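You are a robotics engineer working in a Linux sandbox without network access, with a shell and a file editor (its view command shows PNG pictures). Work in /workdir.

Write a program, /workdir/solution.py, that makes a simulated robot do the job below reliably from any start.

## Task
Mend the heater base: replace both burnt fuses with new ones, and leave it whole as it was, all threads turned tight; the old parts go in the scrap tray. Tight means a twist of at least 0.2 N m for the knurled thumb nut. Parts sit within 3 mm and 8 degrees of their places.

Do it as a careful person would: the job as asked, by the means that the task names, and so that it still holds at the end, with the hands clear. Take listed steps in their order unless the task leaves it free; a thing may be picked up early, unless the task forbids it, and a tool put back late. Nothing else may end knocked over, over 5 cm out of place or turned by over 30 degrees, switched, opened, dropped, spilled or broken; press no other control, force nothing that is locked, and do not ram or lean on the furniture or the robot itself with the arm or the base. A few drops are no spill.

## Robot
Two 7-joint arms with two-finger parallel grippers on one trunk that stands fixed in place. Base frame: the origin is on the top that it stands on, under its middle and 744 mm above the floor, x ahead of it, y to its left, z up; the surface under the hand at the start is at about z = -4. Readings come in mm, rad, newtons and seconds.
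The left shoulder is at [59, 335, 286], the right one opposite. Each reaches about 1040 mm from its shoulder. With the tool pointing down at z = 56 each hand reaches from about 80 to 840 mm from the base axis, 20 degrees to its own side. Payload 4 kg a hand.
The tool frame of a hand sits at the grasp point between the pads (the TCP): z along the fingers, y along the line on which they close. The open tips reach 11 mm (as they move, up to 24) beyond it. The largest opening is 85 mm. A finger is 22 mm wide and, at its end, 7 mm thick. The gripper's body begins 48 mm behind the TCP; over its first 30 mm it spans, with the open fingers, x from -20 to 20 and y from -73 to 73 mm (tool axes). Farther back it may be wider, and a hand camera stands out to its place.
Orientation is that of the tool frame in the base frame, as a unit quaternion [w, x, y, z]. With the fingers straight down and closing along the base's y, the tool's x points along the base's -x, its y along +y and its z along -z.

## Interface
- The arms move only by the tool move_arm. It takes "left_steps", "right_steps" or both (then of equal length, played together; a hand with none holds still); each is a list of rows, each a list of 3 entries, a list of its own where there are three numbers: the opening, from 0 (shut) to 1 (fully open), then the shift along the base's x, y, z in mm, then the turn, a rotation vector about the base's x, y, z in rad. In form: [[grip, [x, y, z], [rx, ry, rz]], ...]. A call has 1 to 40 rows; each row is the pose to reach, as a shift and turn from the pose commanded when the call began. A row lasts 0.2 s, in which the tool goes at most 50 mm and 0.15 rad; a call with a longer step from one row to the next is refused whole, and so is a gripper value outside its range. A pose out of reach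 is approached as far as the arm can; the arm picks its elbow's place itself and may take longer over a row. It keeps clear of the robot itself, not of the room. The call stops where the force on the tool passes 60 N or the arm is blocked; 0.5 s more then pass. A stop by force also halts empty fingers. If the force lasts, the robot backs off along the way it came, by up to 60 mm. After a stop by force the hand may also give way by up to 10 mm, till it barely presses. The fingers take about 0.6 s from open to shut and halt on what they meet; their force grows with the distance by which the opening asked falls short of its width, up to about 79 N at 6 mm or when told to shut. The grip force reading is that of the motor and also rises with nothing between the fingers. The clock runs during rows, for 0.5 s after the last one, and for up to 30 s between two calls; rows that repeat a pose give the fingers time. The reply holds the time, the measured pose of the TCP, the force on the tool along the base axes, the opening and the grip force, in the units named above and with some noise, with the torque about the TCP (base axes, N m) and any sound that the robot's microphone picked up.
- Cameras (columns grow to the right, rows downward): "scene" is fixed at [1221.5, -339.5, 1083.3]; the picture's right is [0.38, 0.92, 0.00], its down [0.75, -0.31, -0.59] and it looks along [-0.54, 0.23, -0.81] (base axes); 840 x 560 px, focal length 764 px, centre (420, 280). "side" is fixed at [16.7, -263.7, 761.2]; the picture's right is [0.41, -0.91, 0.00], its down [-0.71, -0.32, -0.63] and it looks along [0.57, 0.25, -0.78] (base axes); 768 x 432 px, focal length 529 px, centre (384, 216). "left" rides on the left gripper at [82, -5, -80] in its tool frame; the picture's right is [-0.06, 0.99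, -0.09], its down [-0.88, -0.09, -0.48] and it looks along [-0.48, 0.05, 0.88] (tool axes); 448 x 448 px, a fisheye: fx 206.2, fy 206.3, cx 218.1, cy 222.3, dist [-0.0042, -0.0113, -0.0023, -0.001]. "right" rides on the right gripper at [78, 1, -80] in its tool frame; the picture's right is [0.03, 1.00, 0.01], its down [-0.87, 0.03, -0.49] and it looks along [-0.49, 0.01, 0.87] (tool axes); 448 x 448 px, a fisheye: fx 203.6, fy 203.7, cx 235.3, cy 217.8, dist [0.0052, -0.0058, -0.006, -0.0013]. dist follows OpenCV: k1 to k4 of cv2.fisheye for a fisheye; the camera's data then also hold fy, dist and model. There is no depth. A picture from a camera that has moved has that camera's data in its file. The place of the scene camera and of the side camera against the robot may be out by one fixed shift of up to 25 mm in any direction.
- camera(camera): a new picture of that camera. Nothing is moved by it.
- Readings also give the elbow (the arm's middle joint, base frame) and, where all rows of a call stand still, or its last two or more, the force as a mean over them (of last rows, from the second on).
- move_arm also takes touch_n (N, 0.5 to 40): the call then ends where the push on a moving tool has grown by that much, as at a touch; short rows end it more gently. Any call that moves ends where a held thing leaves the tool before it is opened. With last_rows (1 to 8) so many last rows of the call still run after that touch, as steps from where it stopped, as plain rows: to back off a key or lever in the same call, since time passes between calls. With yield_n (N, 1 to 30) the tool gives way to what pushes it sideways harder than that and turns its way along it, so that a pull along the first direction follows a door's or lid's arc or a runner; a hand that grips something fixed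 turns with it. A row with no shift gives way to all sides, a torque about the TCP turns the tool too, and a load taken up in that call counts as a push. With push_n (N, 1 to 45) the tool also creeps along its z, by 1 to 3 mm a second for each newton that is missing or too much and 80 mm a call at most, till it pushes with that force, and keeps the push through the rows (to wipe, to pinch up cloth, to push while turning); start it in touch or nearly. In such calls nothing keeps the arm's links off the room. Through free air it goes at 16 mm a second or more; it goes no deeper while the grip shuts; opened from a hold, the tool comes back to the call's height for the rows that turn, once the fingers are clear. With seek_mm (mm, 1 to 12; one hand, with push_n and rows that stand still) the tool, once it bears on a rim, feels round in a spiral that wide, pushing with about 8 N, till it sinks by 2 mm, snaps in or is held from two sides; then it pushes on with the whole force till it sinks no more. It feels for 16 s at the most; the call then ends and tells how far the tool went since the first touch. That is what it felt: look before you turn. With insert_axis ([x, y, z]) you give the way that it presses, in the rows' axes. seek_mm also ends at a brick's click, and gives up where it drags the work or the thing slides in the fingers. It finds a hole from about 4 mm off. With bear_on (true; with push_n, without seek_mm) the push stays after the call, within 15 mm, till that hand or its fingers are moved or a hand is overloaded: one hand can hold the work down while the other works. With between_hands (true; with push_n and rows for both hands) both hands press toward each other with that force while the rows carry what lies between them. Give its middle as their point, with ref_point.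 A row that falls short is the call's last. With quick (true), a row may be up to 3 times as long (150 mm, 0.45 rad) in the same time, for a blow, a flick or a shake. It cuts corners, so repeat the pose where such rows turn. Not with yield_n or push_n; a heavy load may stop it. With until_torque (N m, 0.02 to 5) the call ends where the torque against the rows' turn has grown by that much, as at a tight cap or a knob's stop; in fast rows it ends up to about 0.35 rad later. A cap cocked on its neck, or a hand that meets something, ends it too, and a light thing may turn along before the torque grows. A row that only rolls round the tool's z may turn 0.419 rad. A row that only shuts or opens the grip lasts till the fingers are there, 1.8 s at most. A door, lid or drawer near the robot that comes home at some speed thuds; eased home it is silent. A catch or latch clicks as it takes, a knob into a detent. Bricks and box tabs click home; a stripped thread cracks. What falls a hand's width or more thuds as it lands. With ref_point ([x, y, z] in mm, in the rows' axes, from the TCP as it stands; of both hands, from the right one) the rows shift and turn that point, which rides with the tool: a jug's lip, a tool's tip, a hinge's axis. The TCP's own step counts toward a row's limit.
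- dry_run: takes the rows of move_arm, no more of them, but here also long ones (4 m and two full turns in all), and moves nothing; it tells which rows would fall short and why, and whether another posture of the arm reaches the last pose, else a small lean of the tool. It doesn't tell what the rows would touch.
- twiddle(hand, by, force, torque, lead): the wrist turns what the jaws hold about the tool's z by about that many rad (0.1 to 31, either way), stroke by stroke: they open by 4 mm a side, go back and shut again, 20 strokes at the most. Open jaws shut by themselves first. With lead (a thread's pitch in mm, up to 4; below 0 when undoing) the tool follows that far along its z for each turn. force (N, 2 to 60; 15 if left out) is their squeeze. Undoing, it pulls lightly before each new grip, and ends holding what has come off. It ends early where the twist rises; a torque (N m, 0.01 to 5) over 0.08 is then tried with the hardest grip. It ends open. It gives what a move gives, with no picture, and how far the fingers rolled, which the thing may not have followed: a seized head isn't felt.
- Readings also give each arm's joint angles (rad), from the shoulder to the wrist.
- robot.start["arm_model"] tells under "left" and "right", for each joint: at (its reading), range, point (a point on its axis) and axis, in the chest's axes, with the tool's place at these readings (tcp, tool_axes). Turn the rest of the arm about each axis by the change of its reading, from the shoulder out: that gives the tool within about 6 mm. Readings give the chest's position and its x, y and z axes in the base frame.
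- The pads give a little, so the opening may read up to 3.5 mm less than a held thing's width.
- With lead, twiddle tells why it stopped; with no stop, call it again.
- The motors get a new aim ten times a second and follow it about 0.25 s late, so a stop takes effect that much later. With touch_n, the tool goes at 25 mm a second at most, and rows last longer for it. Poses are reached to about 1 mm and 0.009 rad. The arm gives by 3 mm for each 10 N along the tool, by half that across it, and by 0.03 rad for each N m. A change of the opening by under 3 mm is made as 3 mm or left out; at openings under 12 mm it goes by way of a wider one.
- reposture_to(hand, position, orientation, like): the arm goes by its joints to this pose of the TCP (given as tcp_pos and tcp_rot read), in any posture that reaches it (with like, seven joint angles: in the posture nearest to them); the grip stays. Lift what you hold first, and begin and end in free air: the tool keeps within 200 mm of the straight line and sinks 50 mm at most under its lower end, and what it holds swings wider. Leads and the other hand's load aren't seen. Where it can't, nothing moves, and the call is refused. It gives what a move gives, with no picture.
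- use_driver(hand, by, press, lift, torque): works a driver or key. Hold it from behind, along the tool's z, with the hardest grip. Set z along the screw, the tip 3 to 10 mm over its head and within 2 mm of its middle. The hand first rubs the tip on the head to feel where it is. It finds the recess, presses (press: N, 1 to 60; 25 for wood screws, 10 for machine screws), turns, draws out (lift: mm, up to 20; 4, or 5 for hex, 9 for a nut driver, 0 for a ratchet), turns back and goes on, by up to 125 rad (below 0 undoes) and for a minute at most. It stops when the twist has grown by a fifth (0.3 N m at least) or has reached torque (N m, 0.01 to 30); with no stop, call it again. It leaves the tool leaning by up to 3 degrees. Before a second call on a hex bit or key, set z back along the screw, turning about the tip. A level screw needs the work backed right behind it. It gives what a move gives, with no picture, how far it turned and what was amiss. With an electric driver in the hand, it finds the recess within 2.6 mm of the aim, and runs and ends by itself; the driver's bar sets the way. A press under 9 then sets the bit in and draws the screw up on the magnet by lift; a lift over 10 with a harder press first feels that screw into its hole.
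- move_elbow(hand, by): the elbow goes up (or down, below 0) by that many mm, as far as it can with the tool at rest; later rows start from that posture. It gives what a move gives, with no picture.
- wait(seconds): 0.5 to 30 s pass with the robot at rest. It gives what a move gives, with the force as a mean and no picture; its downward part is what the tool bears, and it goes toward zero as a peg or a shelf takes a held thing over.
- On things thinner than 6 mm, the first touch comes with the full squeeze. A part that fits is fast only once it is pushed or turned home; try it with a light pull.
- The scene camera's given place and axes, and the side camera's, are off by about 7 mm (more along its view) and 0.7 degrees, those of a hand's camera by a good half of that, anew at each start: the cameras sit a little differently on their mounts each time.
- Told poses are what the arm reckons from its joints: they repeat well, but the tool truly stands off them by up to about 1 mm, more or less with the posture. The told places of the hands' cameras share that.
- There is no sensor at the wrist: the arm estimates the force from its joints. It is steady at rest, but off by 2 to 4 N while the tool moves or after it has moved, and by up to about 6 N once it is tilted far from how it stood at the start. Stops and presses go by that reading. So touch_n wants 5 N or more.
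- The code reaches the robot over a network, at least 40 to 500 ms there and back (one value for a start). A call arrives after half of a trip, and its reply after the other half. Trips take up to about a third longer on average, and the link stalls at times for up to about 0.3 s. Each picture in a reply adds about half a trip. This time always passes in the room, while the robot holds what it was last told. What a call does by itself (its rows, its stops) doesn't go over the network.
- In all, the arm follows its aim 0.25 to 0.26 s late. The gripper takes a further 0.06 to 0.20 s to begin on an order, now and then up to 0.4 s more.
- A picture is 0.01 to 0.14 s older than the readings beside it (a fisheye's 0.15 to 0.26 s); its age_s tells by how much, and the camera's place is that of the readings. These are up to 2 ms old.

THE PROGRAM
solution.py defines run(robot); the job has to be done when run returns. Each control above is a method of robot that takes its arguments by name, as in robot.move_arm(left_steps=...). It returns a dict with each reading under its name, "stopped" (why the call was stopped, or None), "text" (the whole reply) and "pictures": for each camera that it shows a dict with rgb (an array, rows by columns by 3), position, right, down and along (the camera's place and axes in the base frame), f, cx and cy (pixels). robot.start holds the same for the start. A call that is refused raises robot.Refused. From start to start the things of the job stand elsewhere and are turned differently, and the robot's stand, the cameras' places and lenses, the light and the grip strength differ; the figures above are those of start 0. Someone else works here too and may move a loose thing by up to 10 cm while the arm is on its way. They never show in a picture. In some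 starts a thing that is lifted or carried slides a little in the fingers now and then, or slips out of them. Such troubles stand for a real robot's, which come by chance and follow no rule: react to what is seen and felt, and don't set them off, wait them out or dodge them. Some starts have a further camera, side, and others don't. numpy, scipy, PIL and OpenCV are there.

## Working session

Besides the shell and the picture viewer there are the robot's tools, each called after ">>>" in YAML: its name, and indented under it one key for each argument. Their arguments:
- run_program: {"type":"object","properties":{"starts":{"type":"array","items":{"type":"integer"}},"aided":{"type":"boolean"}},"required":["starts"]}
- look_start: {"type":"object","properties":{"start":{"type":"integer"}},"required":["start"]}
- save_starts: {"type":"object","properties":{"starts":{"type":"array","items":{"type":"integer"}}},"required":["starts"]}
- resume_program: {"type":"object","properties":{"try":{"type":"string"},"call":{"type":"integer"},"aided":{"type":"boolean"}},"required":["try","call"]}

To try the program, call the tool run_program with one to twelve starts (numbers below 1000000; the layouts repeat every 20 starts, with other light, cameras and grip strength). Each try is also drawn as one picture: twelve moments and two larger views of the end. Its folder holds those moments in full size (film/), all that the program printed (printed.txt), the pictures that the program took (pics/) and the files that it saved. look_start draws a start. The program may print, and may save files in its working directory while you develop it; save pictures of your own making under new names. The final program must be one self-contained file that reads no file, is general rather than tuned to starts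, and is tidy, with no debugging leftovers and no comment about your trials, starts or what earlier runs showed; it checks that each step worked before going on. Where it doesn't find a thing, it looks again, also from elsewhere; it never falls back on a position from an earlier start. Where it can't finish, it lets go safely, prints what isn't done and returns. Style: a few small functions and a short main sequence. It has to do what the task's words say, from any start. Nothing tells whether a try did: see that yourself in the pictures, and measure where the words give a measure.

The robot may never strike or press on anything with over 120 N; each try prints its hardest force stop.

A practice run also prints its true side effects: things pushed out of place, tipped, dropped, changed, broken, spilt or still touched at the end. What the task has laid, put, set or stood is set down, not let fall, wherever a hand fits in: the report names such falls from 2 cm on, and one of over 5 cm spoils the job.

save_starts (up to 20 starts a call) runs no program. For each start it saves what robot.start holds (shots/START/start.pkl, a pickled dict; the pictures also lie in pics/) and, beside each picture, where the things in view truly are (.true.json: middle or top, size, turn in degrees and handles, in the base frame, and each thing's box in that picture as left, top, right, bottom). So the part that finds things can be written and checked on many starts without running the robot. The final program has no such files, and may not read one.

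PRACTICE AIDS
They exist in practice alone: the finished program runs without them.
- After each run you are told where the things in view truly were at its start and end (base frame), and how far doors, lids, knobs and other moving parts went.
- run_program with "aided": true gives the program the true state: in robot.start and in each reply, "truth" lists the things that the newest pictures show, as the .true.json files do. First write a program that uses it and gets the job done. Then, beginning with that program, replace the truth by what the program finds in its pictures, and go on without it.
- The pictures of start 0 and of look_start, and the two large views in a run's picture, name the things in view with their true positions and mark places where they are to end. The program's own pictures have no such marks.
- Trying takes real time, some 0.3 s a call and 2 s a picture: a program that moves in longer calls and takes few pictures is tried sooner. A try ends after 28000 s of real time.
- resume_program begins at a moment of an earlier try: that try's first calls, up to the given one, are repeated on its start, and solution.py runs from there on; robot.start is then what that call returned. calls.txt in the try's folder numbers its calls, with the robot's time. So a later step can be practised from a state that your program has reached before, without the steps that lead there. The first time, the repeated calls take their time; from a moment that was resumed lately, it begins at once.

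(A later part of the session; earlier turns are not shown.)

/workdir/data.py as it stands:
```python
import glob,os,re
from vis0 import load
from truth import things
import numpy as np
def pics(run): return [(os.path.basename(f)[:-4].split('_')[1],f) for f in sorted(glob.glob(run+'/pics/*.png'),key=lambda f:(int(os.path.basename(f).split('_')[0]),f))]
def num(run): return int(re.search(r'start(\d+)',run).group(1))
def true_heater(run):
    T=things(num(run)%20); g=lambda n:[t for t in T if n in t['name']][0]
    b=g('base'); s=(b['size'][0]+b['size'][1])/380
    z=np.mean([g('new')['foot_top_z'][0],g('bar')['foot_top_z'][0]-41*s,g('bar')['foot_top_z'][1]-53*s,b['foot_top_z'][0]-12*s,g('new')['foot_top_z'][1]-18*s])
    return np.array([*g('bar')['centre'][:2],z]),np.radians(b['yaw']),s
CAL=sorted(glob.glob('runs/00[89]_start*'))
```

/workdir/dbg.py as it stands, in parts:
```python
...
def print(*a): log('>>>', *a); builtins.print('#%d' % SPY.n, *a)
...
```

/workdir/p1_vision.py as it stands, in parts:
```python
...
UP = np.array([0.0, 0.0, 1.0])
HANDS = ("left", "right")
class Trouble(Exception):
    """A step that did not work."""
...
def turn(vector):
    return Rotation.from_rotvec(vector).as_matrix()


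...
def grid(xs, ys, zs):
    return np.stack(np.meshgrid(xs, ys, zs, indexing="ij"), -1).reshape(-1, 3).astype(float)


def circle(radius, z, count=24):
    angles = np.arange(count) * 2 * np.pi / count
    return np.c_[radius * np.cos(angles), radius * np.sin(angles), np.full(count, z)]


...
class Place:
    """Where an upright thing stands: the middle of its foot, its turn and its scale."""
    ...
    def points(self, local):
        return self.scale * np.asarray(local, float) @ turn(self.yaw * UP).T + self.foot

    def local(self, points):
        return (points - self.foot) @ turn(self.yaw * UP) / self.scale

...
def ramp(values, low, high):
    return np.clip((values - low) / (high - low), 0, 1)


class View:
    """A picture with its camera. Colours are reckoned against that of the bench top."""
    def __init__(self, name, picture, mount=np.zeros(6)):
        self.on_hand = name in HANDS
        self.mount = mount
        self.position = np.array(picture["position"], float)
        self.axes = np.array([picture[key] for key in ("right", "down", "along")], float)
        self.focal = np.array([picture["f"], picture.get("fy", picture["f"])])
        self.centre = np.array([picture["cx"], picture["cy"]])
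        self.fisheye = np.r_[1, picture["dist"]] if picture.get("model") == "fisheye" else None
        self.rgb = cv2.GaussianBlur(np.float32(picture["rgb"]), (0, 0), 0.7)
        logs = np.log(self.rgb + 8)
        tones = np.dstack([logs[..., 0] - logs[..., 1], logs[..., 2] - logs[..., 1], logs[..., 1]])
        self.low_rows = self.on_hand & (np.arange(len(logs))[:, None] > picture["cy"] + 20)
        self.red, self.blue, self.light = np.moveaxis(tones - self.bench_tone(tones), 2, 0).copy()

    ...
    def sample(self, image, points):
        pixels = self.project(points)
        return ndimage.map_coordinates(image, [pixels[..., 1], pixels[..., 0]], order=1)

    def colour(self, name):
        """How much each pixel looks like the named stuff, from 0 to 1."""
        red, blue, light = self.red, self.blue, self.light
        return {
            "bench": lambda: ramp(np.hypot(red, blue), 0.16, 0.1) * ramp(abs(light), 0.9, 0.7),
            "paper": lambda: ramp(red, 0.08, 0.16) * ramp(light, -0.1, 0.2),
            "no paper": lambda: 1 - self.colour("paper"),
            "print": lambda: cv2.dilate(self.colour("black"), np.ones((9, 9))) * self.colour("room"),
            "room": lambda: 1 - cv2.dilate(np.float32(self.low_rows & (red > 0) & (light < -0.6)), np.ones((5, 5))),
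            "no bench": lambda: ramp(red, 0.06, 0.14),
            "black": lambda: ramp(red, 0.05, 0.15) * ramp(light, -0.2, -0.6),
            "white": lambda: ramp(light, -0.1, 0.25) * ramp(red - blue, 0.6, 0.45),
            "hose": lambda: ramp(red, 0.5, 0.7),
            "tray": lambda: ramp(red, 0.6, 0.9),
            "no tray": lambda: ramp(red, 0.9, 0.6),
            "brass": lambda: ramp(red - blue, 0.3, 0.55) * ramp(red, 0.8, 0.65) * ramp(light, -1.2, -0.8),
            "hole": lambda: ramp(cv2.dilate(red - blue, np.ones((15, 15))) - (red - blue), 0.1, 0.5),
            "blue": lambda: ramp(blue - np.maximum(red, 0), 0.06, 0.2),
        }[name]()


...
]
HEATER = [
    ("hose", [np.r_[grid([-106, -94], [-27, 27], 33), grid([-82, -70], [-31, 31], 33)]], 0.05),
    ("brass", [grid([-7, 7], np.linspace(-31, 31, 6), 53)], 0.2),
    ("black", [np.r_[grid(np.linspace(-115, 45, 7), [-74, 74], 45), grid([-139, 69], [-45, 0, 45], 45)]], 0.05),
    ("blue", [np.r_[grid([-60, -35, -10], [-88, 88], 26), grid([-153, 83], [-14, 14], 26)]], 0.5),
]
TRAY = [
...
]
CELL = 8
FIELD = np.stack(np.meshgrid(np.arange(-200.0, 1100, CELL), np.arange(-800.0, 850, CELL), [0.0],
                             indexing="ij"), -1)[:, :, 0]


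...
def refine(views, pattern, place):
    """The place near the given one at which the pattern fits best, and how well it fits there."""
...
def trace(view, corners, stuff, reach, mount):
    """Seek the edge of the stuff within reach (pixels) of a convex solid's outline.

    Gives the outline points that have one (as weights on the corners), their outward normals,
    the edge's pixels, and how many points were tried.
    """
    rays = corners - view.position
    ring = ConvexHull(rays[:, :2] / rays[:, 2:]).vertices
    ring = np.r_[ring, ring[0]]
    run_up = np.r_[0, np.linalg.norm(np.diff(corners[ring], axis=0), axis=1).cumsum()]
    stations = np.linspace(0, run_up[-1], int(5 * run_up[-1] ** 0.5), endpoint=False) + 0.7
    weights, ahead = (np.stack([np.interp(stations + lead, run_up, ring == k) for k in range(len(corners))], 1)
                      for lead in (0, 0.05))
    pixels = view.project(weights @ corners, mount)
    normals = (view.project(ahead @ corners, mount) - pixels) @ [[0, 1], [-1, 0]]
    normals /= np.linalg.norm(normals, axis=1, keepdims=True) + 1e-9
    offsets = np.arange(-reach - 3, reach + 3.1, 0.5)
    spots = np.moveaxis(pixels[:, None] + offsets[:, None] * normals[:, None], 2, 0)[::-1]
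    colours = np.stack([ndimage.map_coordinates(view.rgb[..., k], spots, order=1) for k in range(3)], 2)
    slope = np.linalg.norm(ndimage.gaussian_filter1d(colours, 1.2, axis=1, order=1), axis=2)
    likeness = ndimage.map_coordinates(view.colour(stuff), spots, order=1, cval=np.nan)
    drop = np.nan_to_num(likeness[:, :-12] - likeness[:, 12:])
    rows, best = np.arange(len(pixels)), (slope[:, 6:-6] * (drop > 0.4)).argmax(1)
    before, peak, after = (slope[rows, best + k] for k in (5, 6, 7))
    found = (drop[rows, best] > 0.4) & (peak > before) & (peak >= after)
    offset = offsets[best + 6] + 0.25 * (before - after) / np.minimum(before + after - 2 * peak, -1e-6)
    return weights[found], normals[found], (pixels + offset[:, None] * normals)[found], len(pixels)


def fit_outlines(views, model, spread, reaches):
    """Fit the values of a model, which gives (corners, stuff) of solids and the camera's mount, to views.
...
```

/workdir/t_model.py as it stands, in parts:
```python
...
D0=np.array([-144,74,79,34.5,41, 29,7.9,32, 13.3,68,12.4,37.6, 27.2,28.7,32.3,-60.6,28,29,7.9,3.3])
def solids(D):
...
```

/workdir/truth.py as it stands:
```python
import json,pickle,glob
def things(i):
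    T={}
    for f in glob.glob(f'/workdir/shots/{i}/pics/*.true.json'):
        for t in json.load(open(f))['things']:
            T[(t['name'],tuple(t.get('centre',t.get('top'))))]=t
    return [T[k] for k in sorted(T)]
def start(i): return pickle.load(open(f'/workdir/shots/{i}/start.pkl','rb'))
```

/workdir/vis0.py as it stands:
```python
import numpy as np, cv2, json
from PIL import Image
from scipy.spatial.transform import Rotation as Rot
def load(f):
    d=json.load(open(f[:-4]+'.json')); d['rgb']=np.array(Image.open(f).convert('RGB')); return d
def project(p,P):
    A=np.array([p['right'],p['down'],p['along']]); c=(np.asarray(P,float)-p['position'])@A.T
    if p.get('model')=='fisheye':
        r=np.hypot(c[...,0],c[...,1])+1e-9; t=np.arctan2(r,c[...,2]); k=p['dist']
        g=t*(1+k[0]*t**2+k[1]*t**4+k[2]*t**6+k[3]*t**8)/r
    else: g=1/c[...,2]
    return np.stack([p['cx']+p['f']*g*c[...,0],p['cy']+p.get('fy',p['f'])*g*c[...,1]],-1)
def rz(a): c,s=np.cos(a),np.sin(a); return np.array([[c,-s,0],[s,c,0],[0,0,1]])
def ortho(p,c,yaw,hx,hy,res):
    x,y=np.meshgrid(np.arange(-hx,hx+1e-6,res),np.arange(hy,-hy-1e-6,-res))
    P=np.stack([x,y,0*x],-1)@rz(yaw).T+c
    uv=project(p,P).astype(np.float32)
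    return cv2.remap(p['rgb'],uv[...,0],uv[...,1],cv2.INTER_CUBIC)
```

View /workdir/tmp/a.png

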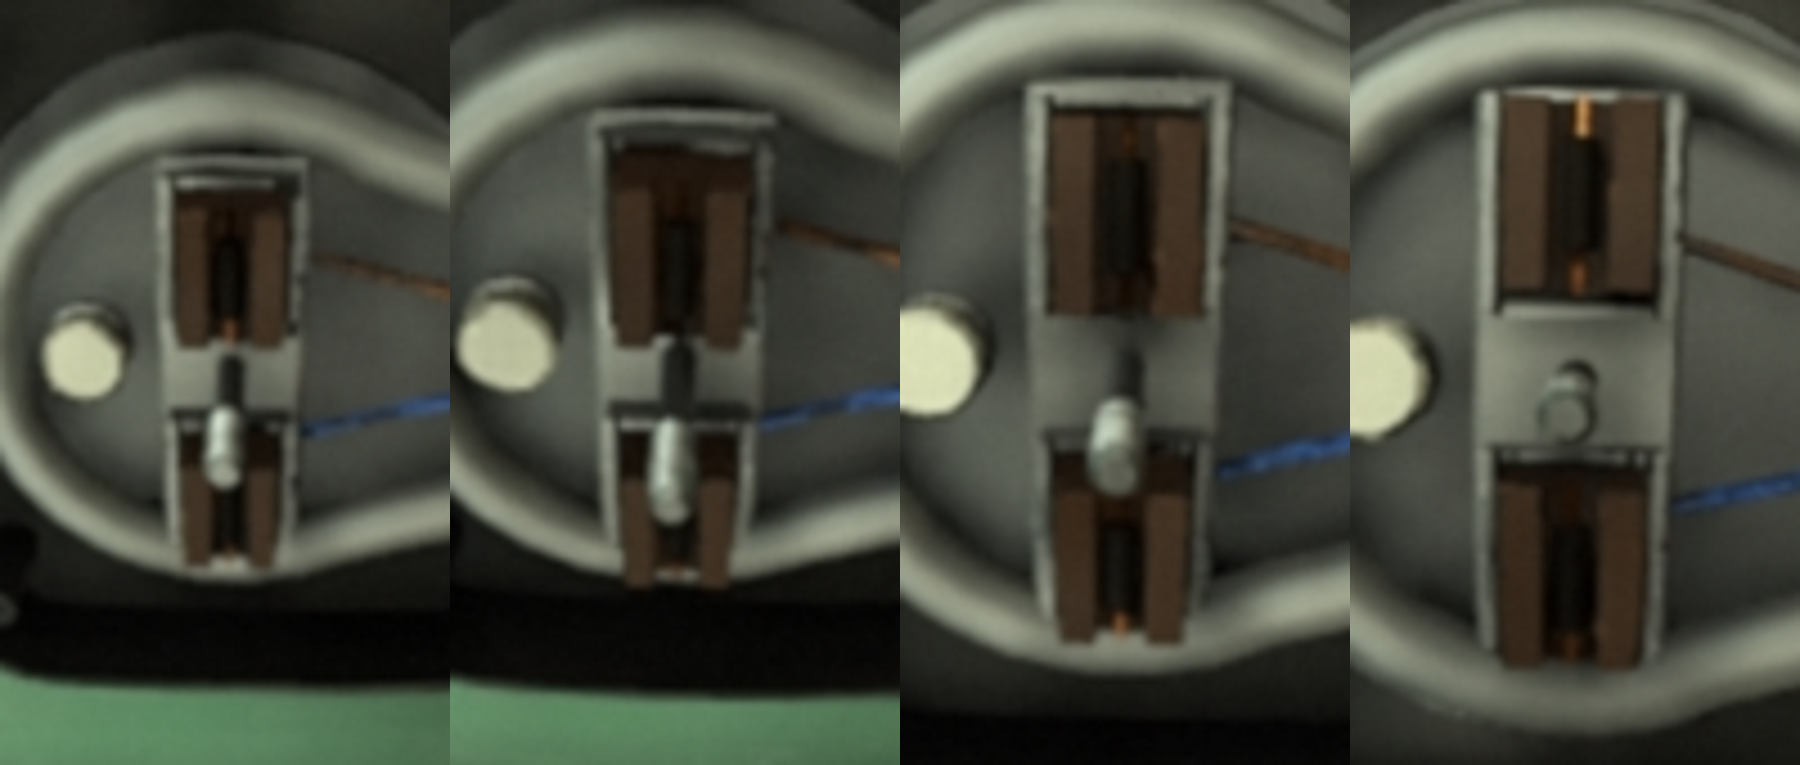

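```bash
cd /workdir && python - <<'E'
import re
s=open('p1_vision.py').read()
s=s.replace('''HEATER = [
    ("hose", [np.r_[grid([-106, -94], [-27, 27], 33), grid([-82, -70], [-31, 31], 33)]], 0.05),
    ("brass", [grid([-7, 7], np.linspace(-31, 31, 6), 53)], 0.2),
    ("black", [np.r_[grid(np.linspace(-115, 45, 7), [-74, 74], 45), grid([-139, 69], [-45, 0, 45], 45)]], 0.05),
    ("blue", [np.r_[grid([-60, -35, -10], [-88, 88], 26), grid([-153, 83], [-14, 14], 26)]], 0.5),
]''','''HEATER = [
    ("hose", [np.r_[grid([-106, -94], [-27, 27], 25), grid([-82, -70], [-31, 31], 25)]], 0.05),
    ("brass", [grid([-7, 7], np.linspace(-31, 31, 6), 48)], 0.2),
    ("black", [np.r_[grid(np.linspace(-115, 45, 7), [-74, 74], 35), grid([-139, 69], [-45, 0, 45], 35)]], 0.05),
    ("blue", [np.r_[grid([-60, -35, -10], [-88, 88], 20), grid([-153, 83], [-14, 14], 20)]], 0.5),
]''')
s+='''

RIM = circle(35, 40, 32) @ turn(np.pi / 32 * UP)
RIM += np.sign(RIM) * [74.7, 44.7, 0] - [35, 0, 0]
HOSE = np.r_[circle(7.9, 0, 16)[:, [2, 0, 1]] + [-112, 27.6, 26], circle(7.9, 0, 16)[:, [2, 0, 1]] + [-82, 28.6, 27]]
HOSE_END = np.r_[HOSE[16:], circle(7.9, 0, 16)[:, [2, 0, 1]] @ turn(-0.2 * UP) + [-61, 32.5, 28]]
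HEATER_BODY = [(RIM, "black"), (circle(8, 30.4) + [29.4, 0, 0], "white"),
               *((piece * [1, side, 1], "hose") for piece in (HOSE, HOSE_END) for side in (-1, 1))]
BAR_PLATE = grid([-12.3, 12.3], [-37.6, 37.6], [50, 53])


def calibrate(views, heater):
    """The closed heater's place and scale, and the error in the camera's mount, from views all round it."""
    def moved(values):
        return Place(heater.foot + [*values[:2], 0], heater.yaw + values[2], heater.scale + values[3])

    def model(values):
        bar = Place(np.r_[values[10:12], 0], values[12]).points(BAR_PLATE)
        return [(moved(values).points(points), stuff) for points, stuff in HEATER_BODY + [(bar, "brass")]], values[4:10]

    spread = np.array([8, 8, 0.04, 0.05, 5, 5, 8, 0.008, 0.008, 0.008, 1, 1, 0.03])
    values, shares = fit_outlines(views, model, spread, [14, 10, 8, 5, 3, 3])
    if np.mean(shares) < 0.4:
        raise Trouble("the heater is not seen clearly")
    return moved(values), values[4:10], shares, values


def align(view, solids, place, reaches):
    """The place near the given one at which the solids fit the view, and the share of their outlines that fits."""
    def moved(values):
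        return Place(place.foot + [*values[:2], 0], place.yaw + values[2], place.scale)

    def model(values):
        return [(moved(values).points(points), stuff) for points, stuff in solids], view.mount

    values, shares = fit_outlines([view], model, np.array([5, 5, 0.3]), reaches)
    return moved(values), np.mean(shares)
'''
s=s.replace('''        red, blue, light = self.red, self.blue, self.light
        return {''','''        red, blue, light = self.red, self.blue, self.light
        recipes = {''').replace('''        }[name]()
''','''        }
        if name not in self.colours:
            self.colours[name] = recipes[name]()
        return self.colours[name]
''').replace("        self.mount = mount\n","        self.mount = mount\n        self.colours = {}\n")
open('p1_vision.py','w').write(s)
E
cat > t_cal.py <<'E'
from p1_vision import *
from data import *
import sys,time
np.set_printoptions(suppress=True,linewidth=220,precision=2)
for r in CAL[int(sys.argv[1])::2]:
    H=[(n,f) for n,f in pics(r) if n in HANDS][-6:]
    V=[View(n,load(f)) for n,f in H]; c,y,s=true_heater(r); t0=time.time()
    h0,q=refine(V[:3],HEATER,Place(c+[8,-8,0],y+.03,1))
    h,m,sh,v=calibrate(V,h0)
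    e=Place(c,y,1).local(h.foot)
    V=[View(n,load(f),m) for n,f in H[3:]]
    single=[h.local(align(w,HEATER_BODY,h,[4,3])[0].foot)[:2] for w in V]
    print(num(r),'coarse',(h0.foot-c)[:2],'%.3f'%(h0.scale-s),'fine',e[:2],'%.2f %.3f'%(np.degrees(h.yaw-y),h.scale-s),m[:3],'bar',v[10:12],'%.2f'%np.mean(sh),*single,'%.0fs'%(time.time()-t0))
E
(python t_cal.py 0 & python t_cal.py 1; wait)
```

```text
0 coarse [ 0.52 -0.28] 0.016 fine [ 0.58 -0.09] 0.07 -0.013 [-2.43  2.92 -8.92] bar [0.02 0.43] 0.66 [-0.09 -0.19] [ 0.02 -0.18] [-0.17  0.27] 1s
1 coarse [1.46 0.08] -0.052 fine [-0.13 -0.28] 0.48 -0.018 [-5.19  0.04  2.01] bar [ 0.13 -0.02] 0.66 [-0.11 -0.16] [0.13 0.14] [-0.05 -0.3 ] 1s
12 coarse [ 1.75 -0.03] 0.005 fine [ 1.1  -0.57] -0.40 -0.011 [-3.68 -0.6  -4.35] bar [-0.06  0.14] 0.66 [ 0.04 -0.31] [0.05 0.03] [0.15 0.17] 1s
16 coarse [-0.18  2.32] 0.048 fine [-0.3  -0.96] 0.29 -0.010 [  3.53   2.12 -15.32] bar [-0.01  0.1 ] 0.70 [-0.56  0.04] [0.04 0.16] [0.19 0.06] 1s
4 coarse [0.17 0.88] 0.008 fine [-0.07 -0.63] -0.05 -0.011 [-3.03 -0.21 -5.17] bar [ 0.04 -0.02] 0.67 [-0.11  0.17] [-0.12 -0.29] [-0.01 -0.27] 1s
8 coarse [-0.22  0.68] 0.005 fine [-0.51 -0.71] -0.56 -0.011 [ 1.77  1.46 -2.42] bar [0.12 0.22] 0.64 [0.   0.25] [0.18 0.12] [ 0.02 -0.14] 1s
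10 coarse [-0.31  0.47] -0.016 fine [ 0.35 -0.16] 0.75 -0.011 [-2.16  2.64  2.75] bar [-0.01 -0.03] 0.67 [0.1  0.19] [-0.05 -0.15] [ 0.27 -0.14] 1s
15 coarse [0.34 0.44] -0.021 fine [-0.14  0.62] -0.16 -0.011 [1.17 1.93 1.78] bar [0.1  0.23] 0.66 [0.01 0.21] [-0.07  0.22] [ 0.02 -0.53] 1s
2 coarse [0.9 0.9] 0.017 fine [-1.31 -0.25] -0.10 -0.005 [ 0.23  1.29 -4.05] bar [0.1  0.04] 0.66 [0.19 0.72] [0.14 0.15] [-0.2  -0.43] 1s
7 coarse [-1.48  0.63] 0.001 fine [ 0.67 -0.71] -0.32 -0.008 [-0.88  2.54 -2.64] bar [ 0.05 -0.  ] 0.71 [-0.21 -0.15] [-0.2   0.22] [ 0.1  -0.01] 1s
```

```bash
cd /workdir && cp p1_vision.py tmp/p1_bak.py && sed -i 's/gaussian_filter1d(colours, 1.2/gaussian_filter1d(colours ** 2, 1.2/' p1_vision.py && (python t_cal.py 0 & python t_cal.py 1; wait) | cut -d' ' -f1,5- ; cp tmp/p1_bak.py p1_vision.py; python - <<'E'
from p1_vision import *
from data import *
p=load('runs/005_start0/pics/068_right.png'); v=View('right',p); c,y,s=true_heater('runs/005_start0'); h=Place(c,y,s)
for n,P in (('burnt',[-6,-24,50]),('burnt2',[6,24,50]),('floor',[-100,50,15]),('plate',[-25,15,22])):
    print(n,[round(float(v.sample(k,h.points([P]))[0]),2) for k in (v.red,v.blue,v.light)])
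E
grep -n "w 1[0-9]" runs/006_start0/printed.txt | head -4 | cut -c1-200;  grep -n "w 2[0-4]" runs/005_start0/printed.txt | tail -4 | cut -c1-200
```

```text
8 0.68] 0.005 fine [-0.47 -0.58] -0.49 -0.003 [ 1.76  1.51 -1.7 ] bar [0.09 0.07] 0.54 [0.17 0.37] [0.04 0.13] [-0.02 -0.15] 1s
10 0.47] -0.016 fine [ 0.46 -0.17] 0.75 -0.002 [-2.17  2.56  3.72] bar [-0.17 -0.16] 0.64 [0.1  0.12] [ 0.17 -0.11] [0.09 0.02] 1s
15 -0.021 fine [-0.07  0.65] -0.16 -0.003 [1.14 1.92 2.63] bar [0.23 0.15] 0.62 [-0.18  0.03] [0.15 0.26] [-0.02 -0.36] 1s
2 0.017 fine [-1.22 -0.19] -0.05 0.003 [ 0.17  1.54 -3.13] bar [ 0.1  -0.07] 0.58 [0.45 0.66] [-0.03  0.18] [-0.3  -0.42] 1s
7 0.63] 0.001 fine [ 0.72 -0.75] -0.35 -0.001 [-0.73  2.71 -1.9 ] bar [ 0.14 -0.14] 0.66 [-0.25  0.07] [-0.11  0.12] [-0.03 -0.03] 1s
0 -0.28] 0.016 fine [ 0.66 -0.04] 0.12 -0.005 [-2.16  3.14 -8.56] bar [0.18 0.49] 0.54 [-0.14 -0.14] [-0.24 -0.2 ] [0.03 0.34] 1s
1 -0.052 fine [-0.   -0.42] 0.41 -0.005 [-5.09  0.25  3.69] bar [ 0.31 -0.07] 0.61 [ 0.18 -0.12] [-0.06  0.25] [-0.18 -0.17] 1s
12 -0.03] 0.005 fine [ 1.11 -0.57] -0.38 -0.002 [-3.66 -0.59 -3.62] bar [0.16 0.16] 0.58 [-0.02 -0.16] [-0.04 -0.1 ] [0.41 0.11] 1s
16 2.32] 0.048 fine [-0.24 -1.03] 0.27 -0.001 [  3.77   2.21 -14.18] bar [0.11 0.14] 0.62 [-0.33  0.17] [ 0.13 -0.02] [-0.02  0.13] 1s
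4 0.008 fine [-0.03 -0.57] -0.03 -0.003 [-3.2  -0.07 -4.43] bar [ 0.25 -0.19] 0.63 [-0.13 -0.07] [ 0.03 -0.01] [-0.14 -0.25] 1s
burnt [0.4, 0.11, -0.74]
burnt2 [0.45, 0.0, -2.15]
floor [0.34, 0.16, -1.61]
plate [0.28, 0.25, -0.64]
25:go 1.5s 280.0 [566.5, -7.3, 58.8] [0.002, -0.707, 0.707, 0.002] F [0.6, -0.1, -0.8] M [0.1, -0.03, 0.05] w 17.3 30.0  ['the left upper arm leant on something, up to 14 N', 'stops so far: 2']
27:go 2.8s 282.4 [566.1, -7.7, 71.9] [0.002, 0.707, -0.707, -0.001] F [-0.2, 0.9, -4.8] M [-0.12, 0.09, 0.16] w 17.3 30.5  ['the left upper arm leant on something, up to 14 N', 'stops so far: 2']
30:go 1.2s 283.6 [565.4, -7.3, 69.5] [0.0, 0.707, -0.707, 0.004] F [0.2, 0.6, -1.9] M [-0.21, 0.08, 0.11] w 17.3 29.8  ['the left upper arm leant on something, up to 13 N', 'stops so far: 2']
31:rel [ 0.6  0.  -0.5] 284.6 [565.9, -6.6, 68.2] [0.0, 0.707, -0.707, 0.004] F [-0.3, 0.0, -1.6] M [-0.07, -0.08, 0.08] w 17.3 29.9  ['the left upper arm leant on something, up to 13 N', 'stops so fa
15:go 5.4s 235.3 [565.0, 16.3, 105.0] [0.001, 0.708, -0.706, -0.001] F [-0.3, -0.3, -4.1] M [0.07, -0.07, -0.01] w 24.5 30.9 None [0.684, 0.899, 0.187, 1.119, -0.164, 1.141, -2.063] ["right joints all
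16:go 3.5s 237.3 [499.6, -140.2, 104.4] [0.002, -0.706, 0.708, 0.001] F [0.8, 0.4, -1.4] M [0.09, 0.17, 0.02] w 24.5 30.3 None [0.513, 0.627, 0.168, 1.693, -0.138, 0.831, -1.859] ["right joints allow 
17:go 2.0s 238.4 [501.0, -140.3, 34.6] [0.0, -0.706, 0.708, -0.003] F [0.1, -0.6, 0.5] M [0.11, -0.03, 0.08] w 24.5 30.1 None [0.506, 0.754, 0.155, 1.737, -0.166, 0.663, -1.838] ["right joints allow a
18:go 4.3s 241.2 [500.3, -139.3, 21.8] [0.0, 0.709, -0.705, 0.001] F [-0.8, 0.7, 0.6] M [-0.09, -0.1, 0.2] w 24.5 30.5 stopped in row 10 (right hand): the force on the tool changed by as much as was a
```

```bash
cd /workdir && sed -i 's/gaussian_filter1d(colours, 1.2/gaussian_filter1d(colours ** 2, 1.2/' p1_vision.py && cat > t_dims.py <<'E'
from t_model import *
out=[]
for r in CAL:
    H=[(n,f) for n,f in pics(r) if n in HANDS][-6:]
    V=[View(n,load(f)) for n,f in H]; c,y,s=true_heater(r)
    D1=np.array([-145,74.3,79.7,35,40,29.3,8,30.3,13,68,12.3,37.6,27.6,28.6,32.5,-61,26,28,7.9,2])
    def model(v):
        pl=Place(c+[v[0],v[1],0],y+v[2],s); S=solids(D1+v[13:]); S=S[:2]+S[3:-1]
        S[2]=(S[2][0]@turn(v[12]*UP).T,'brass')
        return [(pl.points(p),k) for p,k in S],v[4:10]
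    v,q=fit_outlines(V,model,np.r_[3,3,.02,.0002,4,4,8,.008,.008,.008,1,1,.03,np.full(len(D0),2.)],[10,8,5,3,3])
    out.append(D1+v[13:]); print(np.array(q))
print(dict(zip(names,np.round(np.median(out,0),2).tolist()))); print(np.std(out,0))
E
python t_dims.py
```

```text
[0.78 0.78 0.7  0.52 0.56 0.57 0.61]
[0.64 0.77 0.76 0.56 0.58 0.63 0.56]
[0.84 0.77 0.62 0.54 0.59 0.63 0.58]
[0.79 0.81 0.74 0.6  0.66 0.61 0.65]
[0.77 0.79 0.74 0.5  0.58 0.51 0.6 ]
[0.79 0.78 0.67 0.6  0.62 0.58 0.66]
[0.78 0.92 0.7  0.54 0.6  0.51 0.64]
[0.78 0.77 0.77 0.54 0.54 0.54 0.6 ]
[0.78 0.77 0.75 0.57 0.66 0.63 0.64]
[0.75 0.96 0.7  0.64 0.64 0.65 0.69]
{'x0': -145.72, 'x1': 75.15, 'hy': 80.46, 'rad': 36.33, 'hz': 40.34, 'tx': 29.28, 'tr': 7.57, 'tz': 30.09, 'nr': 13.0, 'nz': 68.0, 'bw': 12.05, 'bl': 37.51, 'ay': 27.75, 'by': 28.84, 'cy': 32.53, 'cx': -61.64, 'az': 25.63, 'cz': 28.57, 'hr': 7.33, 'kr': 2.0}
[0.24 0.31 0.17 0.22 0.46 0.27 0.12 0.46 0.   0.   0.21 0.16 0.07 0.1  0.14 0.32 0.76 0.35 0.11 0.  ]
```

```bash
cd /workdir && python - <<'E'
s=open('p1_vision.py').read()
s=s.replace('colours ** 2,','colours ** 1.5,')
i=s.index('RIM = circle'); j=s.index('def calibrate')
s=s[:i]+'''ROUND = circle(35.5, 40, 32) @ turn(np.pi / 32 * UP)
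RIM = ROUND + np.sign(ROUND) * [74.5, 44.6, 0] - [35.2, 0, 0]
HOSE = np.vstack([circle(7.6, 0, 16)[:, [2, 0, 1]] @ turn(-bend * UP) + centre
                  for bend, centre in ((0, [-112, 27.7, 25.6]), (0, [-82, 28.8, 27]), (0.2, [-61.6, 32.5, 28.3]))])
HEATER_BODY = [(RIM, "black"), (circle(7.8, 30.2) + [29.3, 0, 0], "white"),
               *((piece * [1, side, 1], "hose") for piece in (HOSE[:32], HOSE[16:]) for side in (-1, 1))]
BAR_PLATE = grid([-12.2, 12.2], [-37.6, 37.6], [50, 53])


'''+s[j:]
s=s.replace("return moved(values), values[4:10], shares, values","return moved(values), values[4:10]")
s=s.replace('''CELL = 8
FIELD = np.stack(np.meshgrid(np.arange(-200.0, 1100, CELL), np.arange(-800.0, 850, CELL), [0.0],
                             indexing="ij"), -1)[:, :, 0]
''','''CELL = 8
FIELD = field(CELL)
''').replace('''def circle(''','''def field(cell):
    """Rows and columns of points on the bench, over all that the arms reach."""
    xs, ys = np.arange(-200, 1100, cell), np.arange(-900, 900, cell)
    return grid(xs, ys, 0).reshape(len(xs), len(ys), 3)


def circle(''')
s=s.replace('''            "hole": lambda: ramp(cv2.dilate(red - blue, np.ones((15, 15))) - (red - blue), 0.1, 0.5),
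''','''            "burnt": lambda: self.colour("black") * self.colour("no tray"),
''')
s+='''

def patches(view, stuff, height):
    """Patches of the stuff as they would lie at that height: (place, area, share of bench round it)."""
    spots = field(2.5) + height * UP
    labels, _ = ndimage.label(ndimage.binary_closing(view.sample(view.colour(stuff), spots) > 0.45, iterations=2))
    for label, window in enumerate(ndimage.find_objects(labels), 1):
        points = spots[window][labels[window] == label]
        if len(points) > 12:
            centre, across = points.mean(0), np.linalg.eigh(np.cov(points[:, :2].T))[1][:, 0]
            ring = centre + circle(np.linalg.norm(points - centre, axis=1).max() + 8, 0)
            yield (Place(centre, np.arctan2(across[1], across[0])), len(points) * 2.5 ** 2,
                   view.sample(view.colour("bench"), ring).mean())
'''
open('p1_vision.py','w').write(s)
E
cat > t_blob.py <<'E'
from p1_vision import *
from data import *
import sys,time
for r in CAL[int(sys.argv[1])::2]:
    c,y,s=true_heater(r); h=Place(c,y,s); F=np.array([t['centre'] for t in things(num(r)) if 'new' in t['name']])
    print(num(r),F[:,:2].tolist())
    for n,f in pics(r)[4:-2]:
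        v=View(n,load(f)); o=''; t0=time.time()
        for p,a,b in patches(v,'blue',c[2]+9):
            d=np.linalg.norm((F-p.foot)[:,:2],axis=1); l=h.local(p.foot)
            if d.min()<45: o+=' [F%d e%.0f a%.0f b%.1f]'%(d.argmin(),d.min(),a,b)
            elif 150<a<2000 and b>.45: o+=' (%.0f,%.0f a%.0f b%.1f)'%(l[0],l[1],a,b)
        print('  ',n,o)
E
(python t_blob.py 0 > tmp/o0 & python t_blob.py 1 >tmp/o1; wait); cat tmp/o0 tmp/o1 | cut -c1-170
```

```text
0 [[234.0, -56.0], [418.0, 138.0]]
   left  [F1 e6 a631 b1.0] (-32,-105 a1512 b0.5) (89,-11 a575 b0.5)
   right  [F0 e6 a788 b1.0] [F1 e3 a838 b0.9] (-30,99 a1038 b0.5) (97,-9 a262 b0.5) (97,20 a212 b0.5)
   scene  [F0 e11 a1006 b1.0] (-182,-0 a238 b0.5) [F1 e15 a981 b0.9] (-58,105 a1412 b0.5)
   side  [F0 e8 a612 b1.0] [F1 e10 a688 b1.0] (-34,96 a794 b0.5)
   right  [F1 e3 a756 b1.0] (-161,-8 a594 b0.5) (-34,-105 a1381 b0.5) (-30,89 a1631 b0.5) (97,-9 a588 b0.5)
   right  [F0 e11 a1150 b1.0] (-177,-2 a562 b0.5) [F1 e10 a919 b1.0] (-52,-97 a1556 b0.5) (-48,96 a1806 b0.5)
   right  [F0 e1 a1025 b1.0] (-162,4 a569 b0.5) [F1 e5 a981 b0.9] (-34,-88 a1762 b0.5) (-33,106 a812 b0.5) (97,8 a731 b0.5)
   right  [F0 e19 a200 b0.6] (-36,-88 a1975 b0.5) (103,-3 a275 b0.5) (103,30 a231 b0.5)
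   right  [F0 e15 a1425 b1.0] [F1 e12 a1106 b0.9] (-51,99 a1912 b0.5) (85,-2 a762 b0.5)
   right  (-167,-8 a519 b0.5) [F1 e4 a444 b0.6] (-28,94 a1375 b0.5) (-32,-115 a800 b0.5)
1 [[298.0, -94.0], [508.0, 202.0]]
   left  (86,7 a1019 b0.5) [F0 e8 a725 b1.0] [F1 e8 a825 b1.0]
   right  (99,-12 a1050 b0.5) [F0 e11 a631 b1.0] (-152,-12 a1062 b0.5) [F1 e8 a950 b1.0]
   scene  [F0 e18 a2350 b0.5] [F1 e14 a1481 b1.0]
   side  [F0 e3 a919 b1.0] [F1 e2 a719 b1.0]
   left  (-44,104 a1919 b0.5) [F0 e6 a781 b1.0]
   left  (81,-6 a881 b0.5) [F0 e7 a612 b1.0] (-170,-8 a794 b0.5) [F1 e4 a1131 b1.0]
   left  (99,-2 a819 b0.5) (-27,91 a1656 b0.5) [F0 e8 a775 b1.0] (-152,-5 a875 b0.5) [F1 e17 a706 b0.6]
   left  (-35,-100 a1450 b0.5) [F0 e29 a2094 b0.3] (-156,-4 a719 b0.5)
   left  (85,-8 a731 b0.5) [F0 e7 a612 b1.0] [F1 e3 a1438 b0.8]
   left  (86,10 a925 b0.5) [F0 e35 a1550 b0.3]
12 [[193.0, 118.0], [221.0, 11.0]]
   left  [F0 e7 a962 b1.0] [F1 e8 a906 b1.0] (-42,-90 a1831 b0.5)
   right  [F1 e9 a1006 b1.0] (86,1 a850 b0.5)
   scene  [F0 e36 a1219 b1.0] [F1 e34 a1106 b1.0] [F1 e44 a619 b0.5]
   side  [F0 e10 a1362 b1.0] [F1 e11 a1094 b1.0]
   right  [F1 e8 a894 b0.7] (-165,-5 a962 b0.5) (-48,-103 a1625 b0.5) (92,-7 a612 b0.5)
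   right  [F0 e8 a1369 b1.0] [F1 e14 a538 b0.6] (-170,3 a650 b0.5) (-45,-94 a1925 b0.5)
   right  [F0 e10 a1388 b1.0] [F1 e8 a1144 b1.0] (-161,2 a625 b0.5)
   right  [F0 e9 a1756 b1.0] [F1 e6 a1344 b1.0] (100,4 a788 b0.5)
   right  [F0 e7 a1781 b1.0]
   right  (-48,-110 a1019 b0.5)
16 [[723.0, 23.0], [790.0, 50.0]]
   left  (-168,12 a719 b0.5) [F0 e10 a969 b1.0] [F1 e11 a1006 b1.0]
   right  (-49,-100 a1950 b0.5) (-170,-6 a706 b0.5) [F0 e5 a894 b1.0] [F1 e7 a994 b1.0]
   scene  (-23,89 a481 b0.5) [F0 e18 a669 b1.0] [F1 e16 a719 b1.0]
   side  [F0 e8 a1200 b1.0] [F1 e7 a1250 b1.0]
   left  (-48,-105 a1919 b0.5) (-178,-22 a269 b0.5) (-179,11 a225 b0.5) [F0 e11 a1244 b1.0] [F1 e15 a1269 b1.0] (-663,147 a188 b0.5)
   left  (100,-19 a256 b0.5) (99,12 a312 b0.5) (-34,-106 a1600 b0.5) (-30,92 a1794 b0.5) (-166,-6 a725 b0.5) [F0 e10 a950 b1.0] [F1 e2 a206 b0.5]
   left  (93,5 a800 b0.5) (-39,105 a788 b0.5) (-101,104 a156 b0.5) (-172,3 a631 b0.5) [F0 e12 a950 b1.0] [F1 e15 a1125 b1.0]
   left  (103,12 a562 b0.5) (-185,7 a394 b0.5) [F0 e21 a1369 b1.0]
   left  (114,9 a156 b0.5) (-174,-11 a600 b0.5)
   left  [F0 e22 a1650 b1.0] [F1 e27 a1719 b1.0]
4 [[494.0, 106.0], [526.0, 295.0]]
   left  (-26,-95 a1656 b0.5) [F0 e6 a600 b1.0] [F1 e6 a631 b1.0]
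   right  (-38,-98 a1519 b0.5) (-41,87 a1456 b0.5) (-160,-7 a681 b0.5) [F0 e3 a681 b1.0] [F1 e2 a869 b1.0]
   scene  (-177,12 a438 b0.5) [F0 e9 a806 b1.0] [F1 e10 a838 b1.0]
   side  (-44,104 a769 b0.5) [F0 e5 a788 b1.0] [F1 e7 a644 b1.0]
   right  (-40,-88 a1888 b0.5) (-167,3 a481 b0.5) [F0 e3 a831 b1.0]
   right  (96,-1 a550 b0.5) (-33,-97 a1638 b0.5) (-29,94 a1181 b0.5) (-159,-2 a600 b0.5) [F0 e2 a631 b1.0] [F1 e3 a638 b0.7]
   right  (85,-5 a688 b0.5) (-41,-99 a1388 b0.5) (-42,89 a1669 b0.5) (-169,-5 a525 b0.5) [F0 e3 a719 b1.0] [F1 e3 a925 b1.0]
   right  (88,-7 a600 b0.5) (-45,89 a1850 b0.5) [F0 e4 a881 b1.0] [F1 e4 a1256 b0.7]
   right  (-31,-101 a1312 b0.5) (-41,100 a769 b0.5) (-164,-1 a531 b0.5) [F0 e2 a788 b1.0]
   right  (-43,-90 a1962 b0.5) (-90,110 a194 b0.5) [F0 e3 a1006 b0.9]
8 [[191.0, 293.0], [258.0, 236.0]]
   left  [F0 e0 a825 b1.0] [F1 e2 a725 b1.0] (6,102 a869 b0.5)
   right  [F1 e9 a906 b1.0] (-154,-9 a644 b0.5)
   scene  [F0 e17 a1044 b1.0] [F1 e19 a1081 b1.0]
   side  [F0 e10 a844 b1.0] [F1 e12 a931 b1.0]
   left  [F0 e4 a969 b1.0] [F1 e3 a988 b1.0] (-43,102 a781 b0.5) (-171,4 a619 b0.5)
   left  (-46,-103 a1531 b0.5) [F0 e3 a975 b1.0] [F1 e4 a931 b0.7] (-170,-5 a512 b0.5)
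   left  (-35,-95 a1538 b0.5) [F0 e3 a788 b0.7] [F1 e1 a825 b1.0] (-158,2 a619 b0.5)
   left  (-41,-99 a1125 b0.5)
   left  [F0 e6 a1306 b1.0] [F1 e13 a338 b0.6]
   left  [F0 e4 a919 b0.6] [F1 e4 a1150 b1.0]
10 [[295.0, -27.0], [602.0, 280.0]]
   left  [F1 e5 a569 b1.0]
   right  [F0 e4 a581 b0.7] (-158,-5 a775 b0.5) [F1 e7 a694 b1.0]
   scene  [F0 e12 a519 b0.6] (-29,89 a462 b0.5) [F1 e20 a794 b1.0]
   side  (-38,-120 a1069 b0.5) (87,-27 a512 b0.5) [F0 e19 a706 b0.7] [F1 e16 a638 b1.0]
   right  [F0 e3 a575 b0.7] (-43,101 a1512 b0.5) (-167,7 a638 b0.5)
   right  (-30,-96 a1625 b0.5) (96,-0 a681 b0.5) [F0 e2 a675 b0.7] (-29,92 a1550 b0.5) (-154,-3 a781 b0.5)
   right  (-42,-101 a1662 b0.5) [F0 e4 a519 b0.7] (-43,83 a1844 b0.5) (-167,-9 a606 b0.5) [F1 e6 a794 b1.0]
   right  (83,-8 a794 b0.5) [F0 e5 a556 b0.7] (-44,83 a1988 b0.5) [F1 e7 a962 b1.0]
   right  (-31,-100 a1162 b0.5) [F0 e5 a544 b0.7] (-29,95 a1075 b0.5) (-155,-4 a644 b0.5)
   right  [F0 e3 a694 b0.7]
15 [[174.0, 418.0], [321.0, 591.0]]
   left  [F0 e6 a681 b1.0] (102,-18 a338 b0.5) [F1 e6 a600 b1.0]
   right  (-168,6 a600 b0.5)
   scene  [F0 e22 a681 b1.0] [F1 e20 a644 b1.0]
   side  [F0 e7 a975 b1.0] (-665,-32 a175 b0.5) [F1 e8 a1138 b1.0]
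   right  [F0 e3 a775 b1.0] (-42,-85 a1769 b0.5) (84,6 a762 b0.5) (-167,9 a562 b0.5) [F1 e3 a1038 b1.0] (-660,85 a381 b0.5) (16,102 a175 b0.5)
   right  [F0 e6 a669 b1.0] (-33,-93 a1412 b0.5) (95,-16 a306 b0.5) (-154,2 a606 b0.5) (97,15 a206 b0.5)
   right  [F0 e3 a875 b1.0] (-51,-99 a1388 b0.5) (-166,-21 a175 b0.5) (-649,173 a1169 b0.5)
   right  [F0 e4 a1044 b1.0] (-92,-106 a306 b0.5) (83,-7 a738 b0.5)
   right  [F0 e7 a731 b1.0] (-37,-99 a744 b0.5) (-157,-1 a494 b0.5)
   right  [F0 e3 a844 b0.8] (-43,-84 a1881 b0.5) (87,8 a644 b0.5) [F1 e2 a1381 b1.0]
2 [[171.0, 112.0], [264.0, 202.0]]
   left  [F0 e5 a806 b0.7] [F1 e6 a875 b1.0]
   right  [F1 e7 a706 b0.7] (-162,-6 a1162 b0.5)
   scene  [F0 e19 a894 b0.8] [F1 e22 a1019 b1.0] (-150,5 a612 b0.5)
   side  [F0 e25 a588 b0.5] [F1 e28 a1194 b0.7]
   left  [F0 e5 a969 b0.8] [F1 e6 a1219 b1.0] (-174,4 a806 b0.5)
   left  [F1 e7 a619 b0.6] (-171,-6 a744 b0.5)
   left  (96,0 a850 b0.5) [F0 e2 a838 b0.8] [F1 e2 a900 b0.9] (-162,1 a919 b0.5)
   left  [F0 e42 a2225 b0.5] (-167,1 a769 b0.5)
   left  (89,-9 a825 b0.5) [F0 e8 a1150 b0.7] [F1 e11 a631 b0.6]
   left  (88,6 a862 b0.5) [F0 e7 a1125 b0.8] [F1 e11 a1581 b1.0]
7 [[452.0, -70.0], [604.0, 158.0]]
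   left  (86,6 a944 b0.5) [F0 e27 a2194 b0.2] (-163,7 a944 b0.5) [F1 e6 a675 b1.0]
   right  [F0 e38 a3131 b0.3] (-170,-6 a881 b0.5) [F1 e6 a800 b1.0]
   scene  [F0 e37 a2575 b0.2] (-183,-8 a212 b0.5) (-183,20 a212 b0.5) [F1 e12 a800 b1.0]
   side  (101,10 a600 b0.5) [F0 e11 a1369 b0.3] [F1 e4 a669 b1.0]
   left  [F0 e33 a2750 b0.2] (-176,-11 a225 b0.5) (-175,18 a256 b0.5) [F1 e5 a812 b1.0]
   left  (95,-7 a562 b0.5) (-46,-106 a1425 b0.5) [F0 e32 a2612 b0.3] (-163,-9 a825 b0.5) [F1 e6 a781 b1.0]
   left  (99,5 a694 b0.5) (-32,-88 a1981 b0.5) [F0 e38 a131 b0.5] [F0 e22 a1688 b0.2] (-158,5 a788 b0.5) [F1 e3 a669 b1.0]
   left  (106,-6 a219 b0.5) [F0 e11 a400 b0.7] (-167,10 a494 b0.5) [F1 e2 a719 b1.0]
   left  [F0 e30 a2762 b0.3] (-169,-12 a556 b0.5) [F1 e7 a994 b1.0]
   left  (-27,-101 a900 b0.5) [F0 e26 a2125 b0.2] [F1 e6 a1000 b0.8]
```

```bash
cd /workdir && python - <<'E'
from p1_vision import *
from data import *
from vis0 import ortho
from PIL import Image
ims=[]
for r,ks in (('runs/009_start7',(-7,-6,-4)),('runs/009_start10',(-7,)),('runs/009_start1',(-7,-4))):
  c,y,s=true_heater(r); h=Place(c,y,s)
  for k in ks:
    n,f=pics(r)[k]; p=load(f)
    V=[View(n,load(f)) for n,f in pics(r) if n in HANDS][-6:]; h,m=calibrate(V,h); v=View(n,p,m)
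    xs=np.arange(-200,130,.55); ys=np.arange(150,-150,-.55)
    P=h.points(np.stack([*np.meshgrid(xs,ys),np.full((len(ys),len(xs)),12)],-1))
    im=np.uint8(np.dstack([v.sample(np.float32(p['rgb'][...,i]),P) for i in range(3)])).copy()
    for x in range(-200,130,20):
        for yy in range(-140,150,20): cv2.circle(im,(int((x+200)/.55),int((150-yy)/.55)),2 if x%100==0 and yy%100==0 else 1,(255,0,255),-1)
    cv2.putText(im,str(np.rint(h.local(v.position))),(5,15),0,.5,(255,255,0)); ims.append(im)
Image.fromarray(np.vstack([np.hstack(ims[:3]),np.hstack(ims[3:])])).save('tmp/a.png')
E
```

```text
(no output)
```

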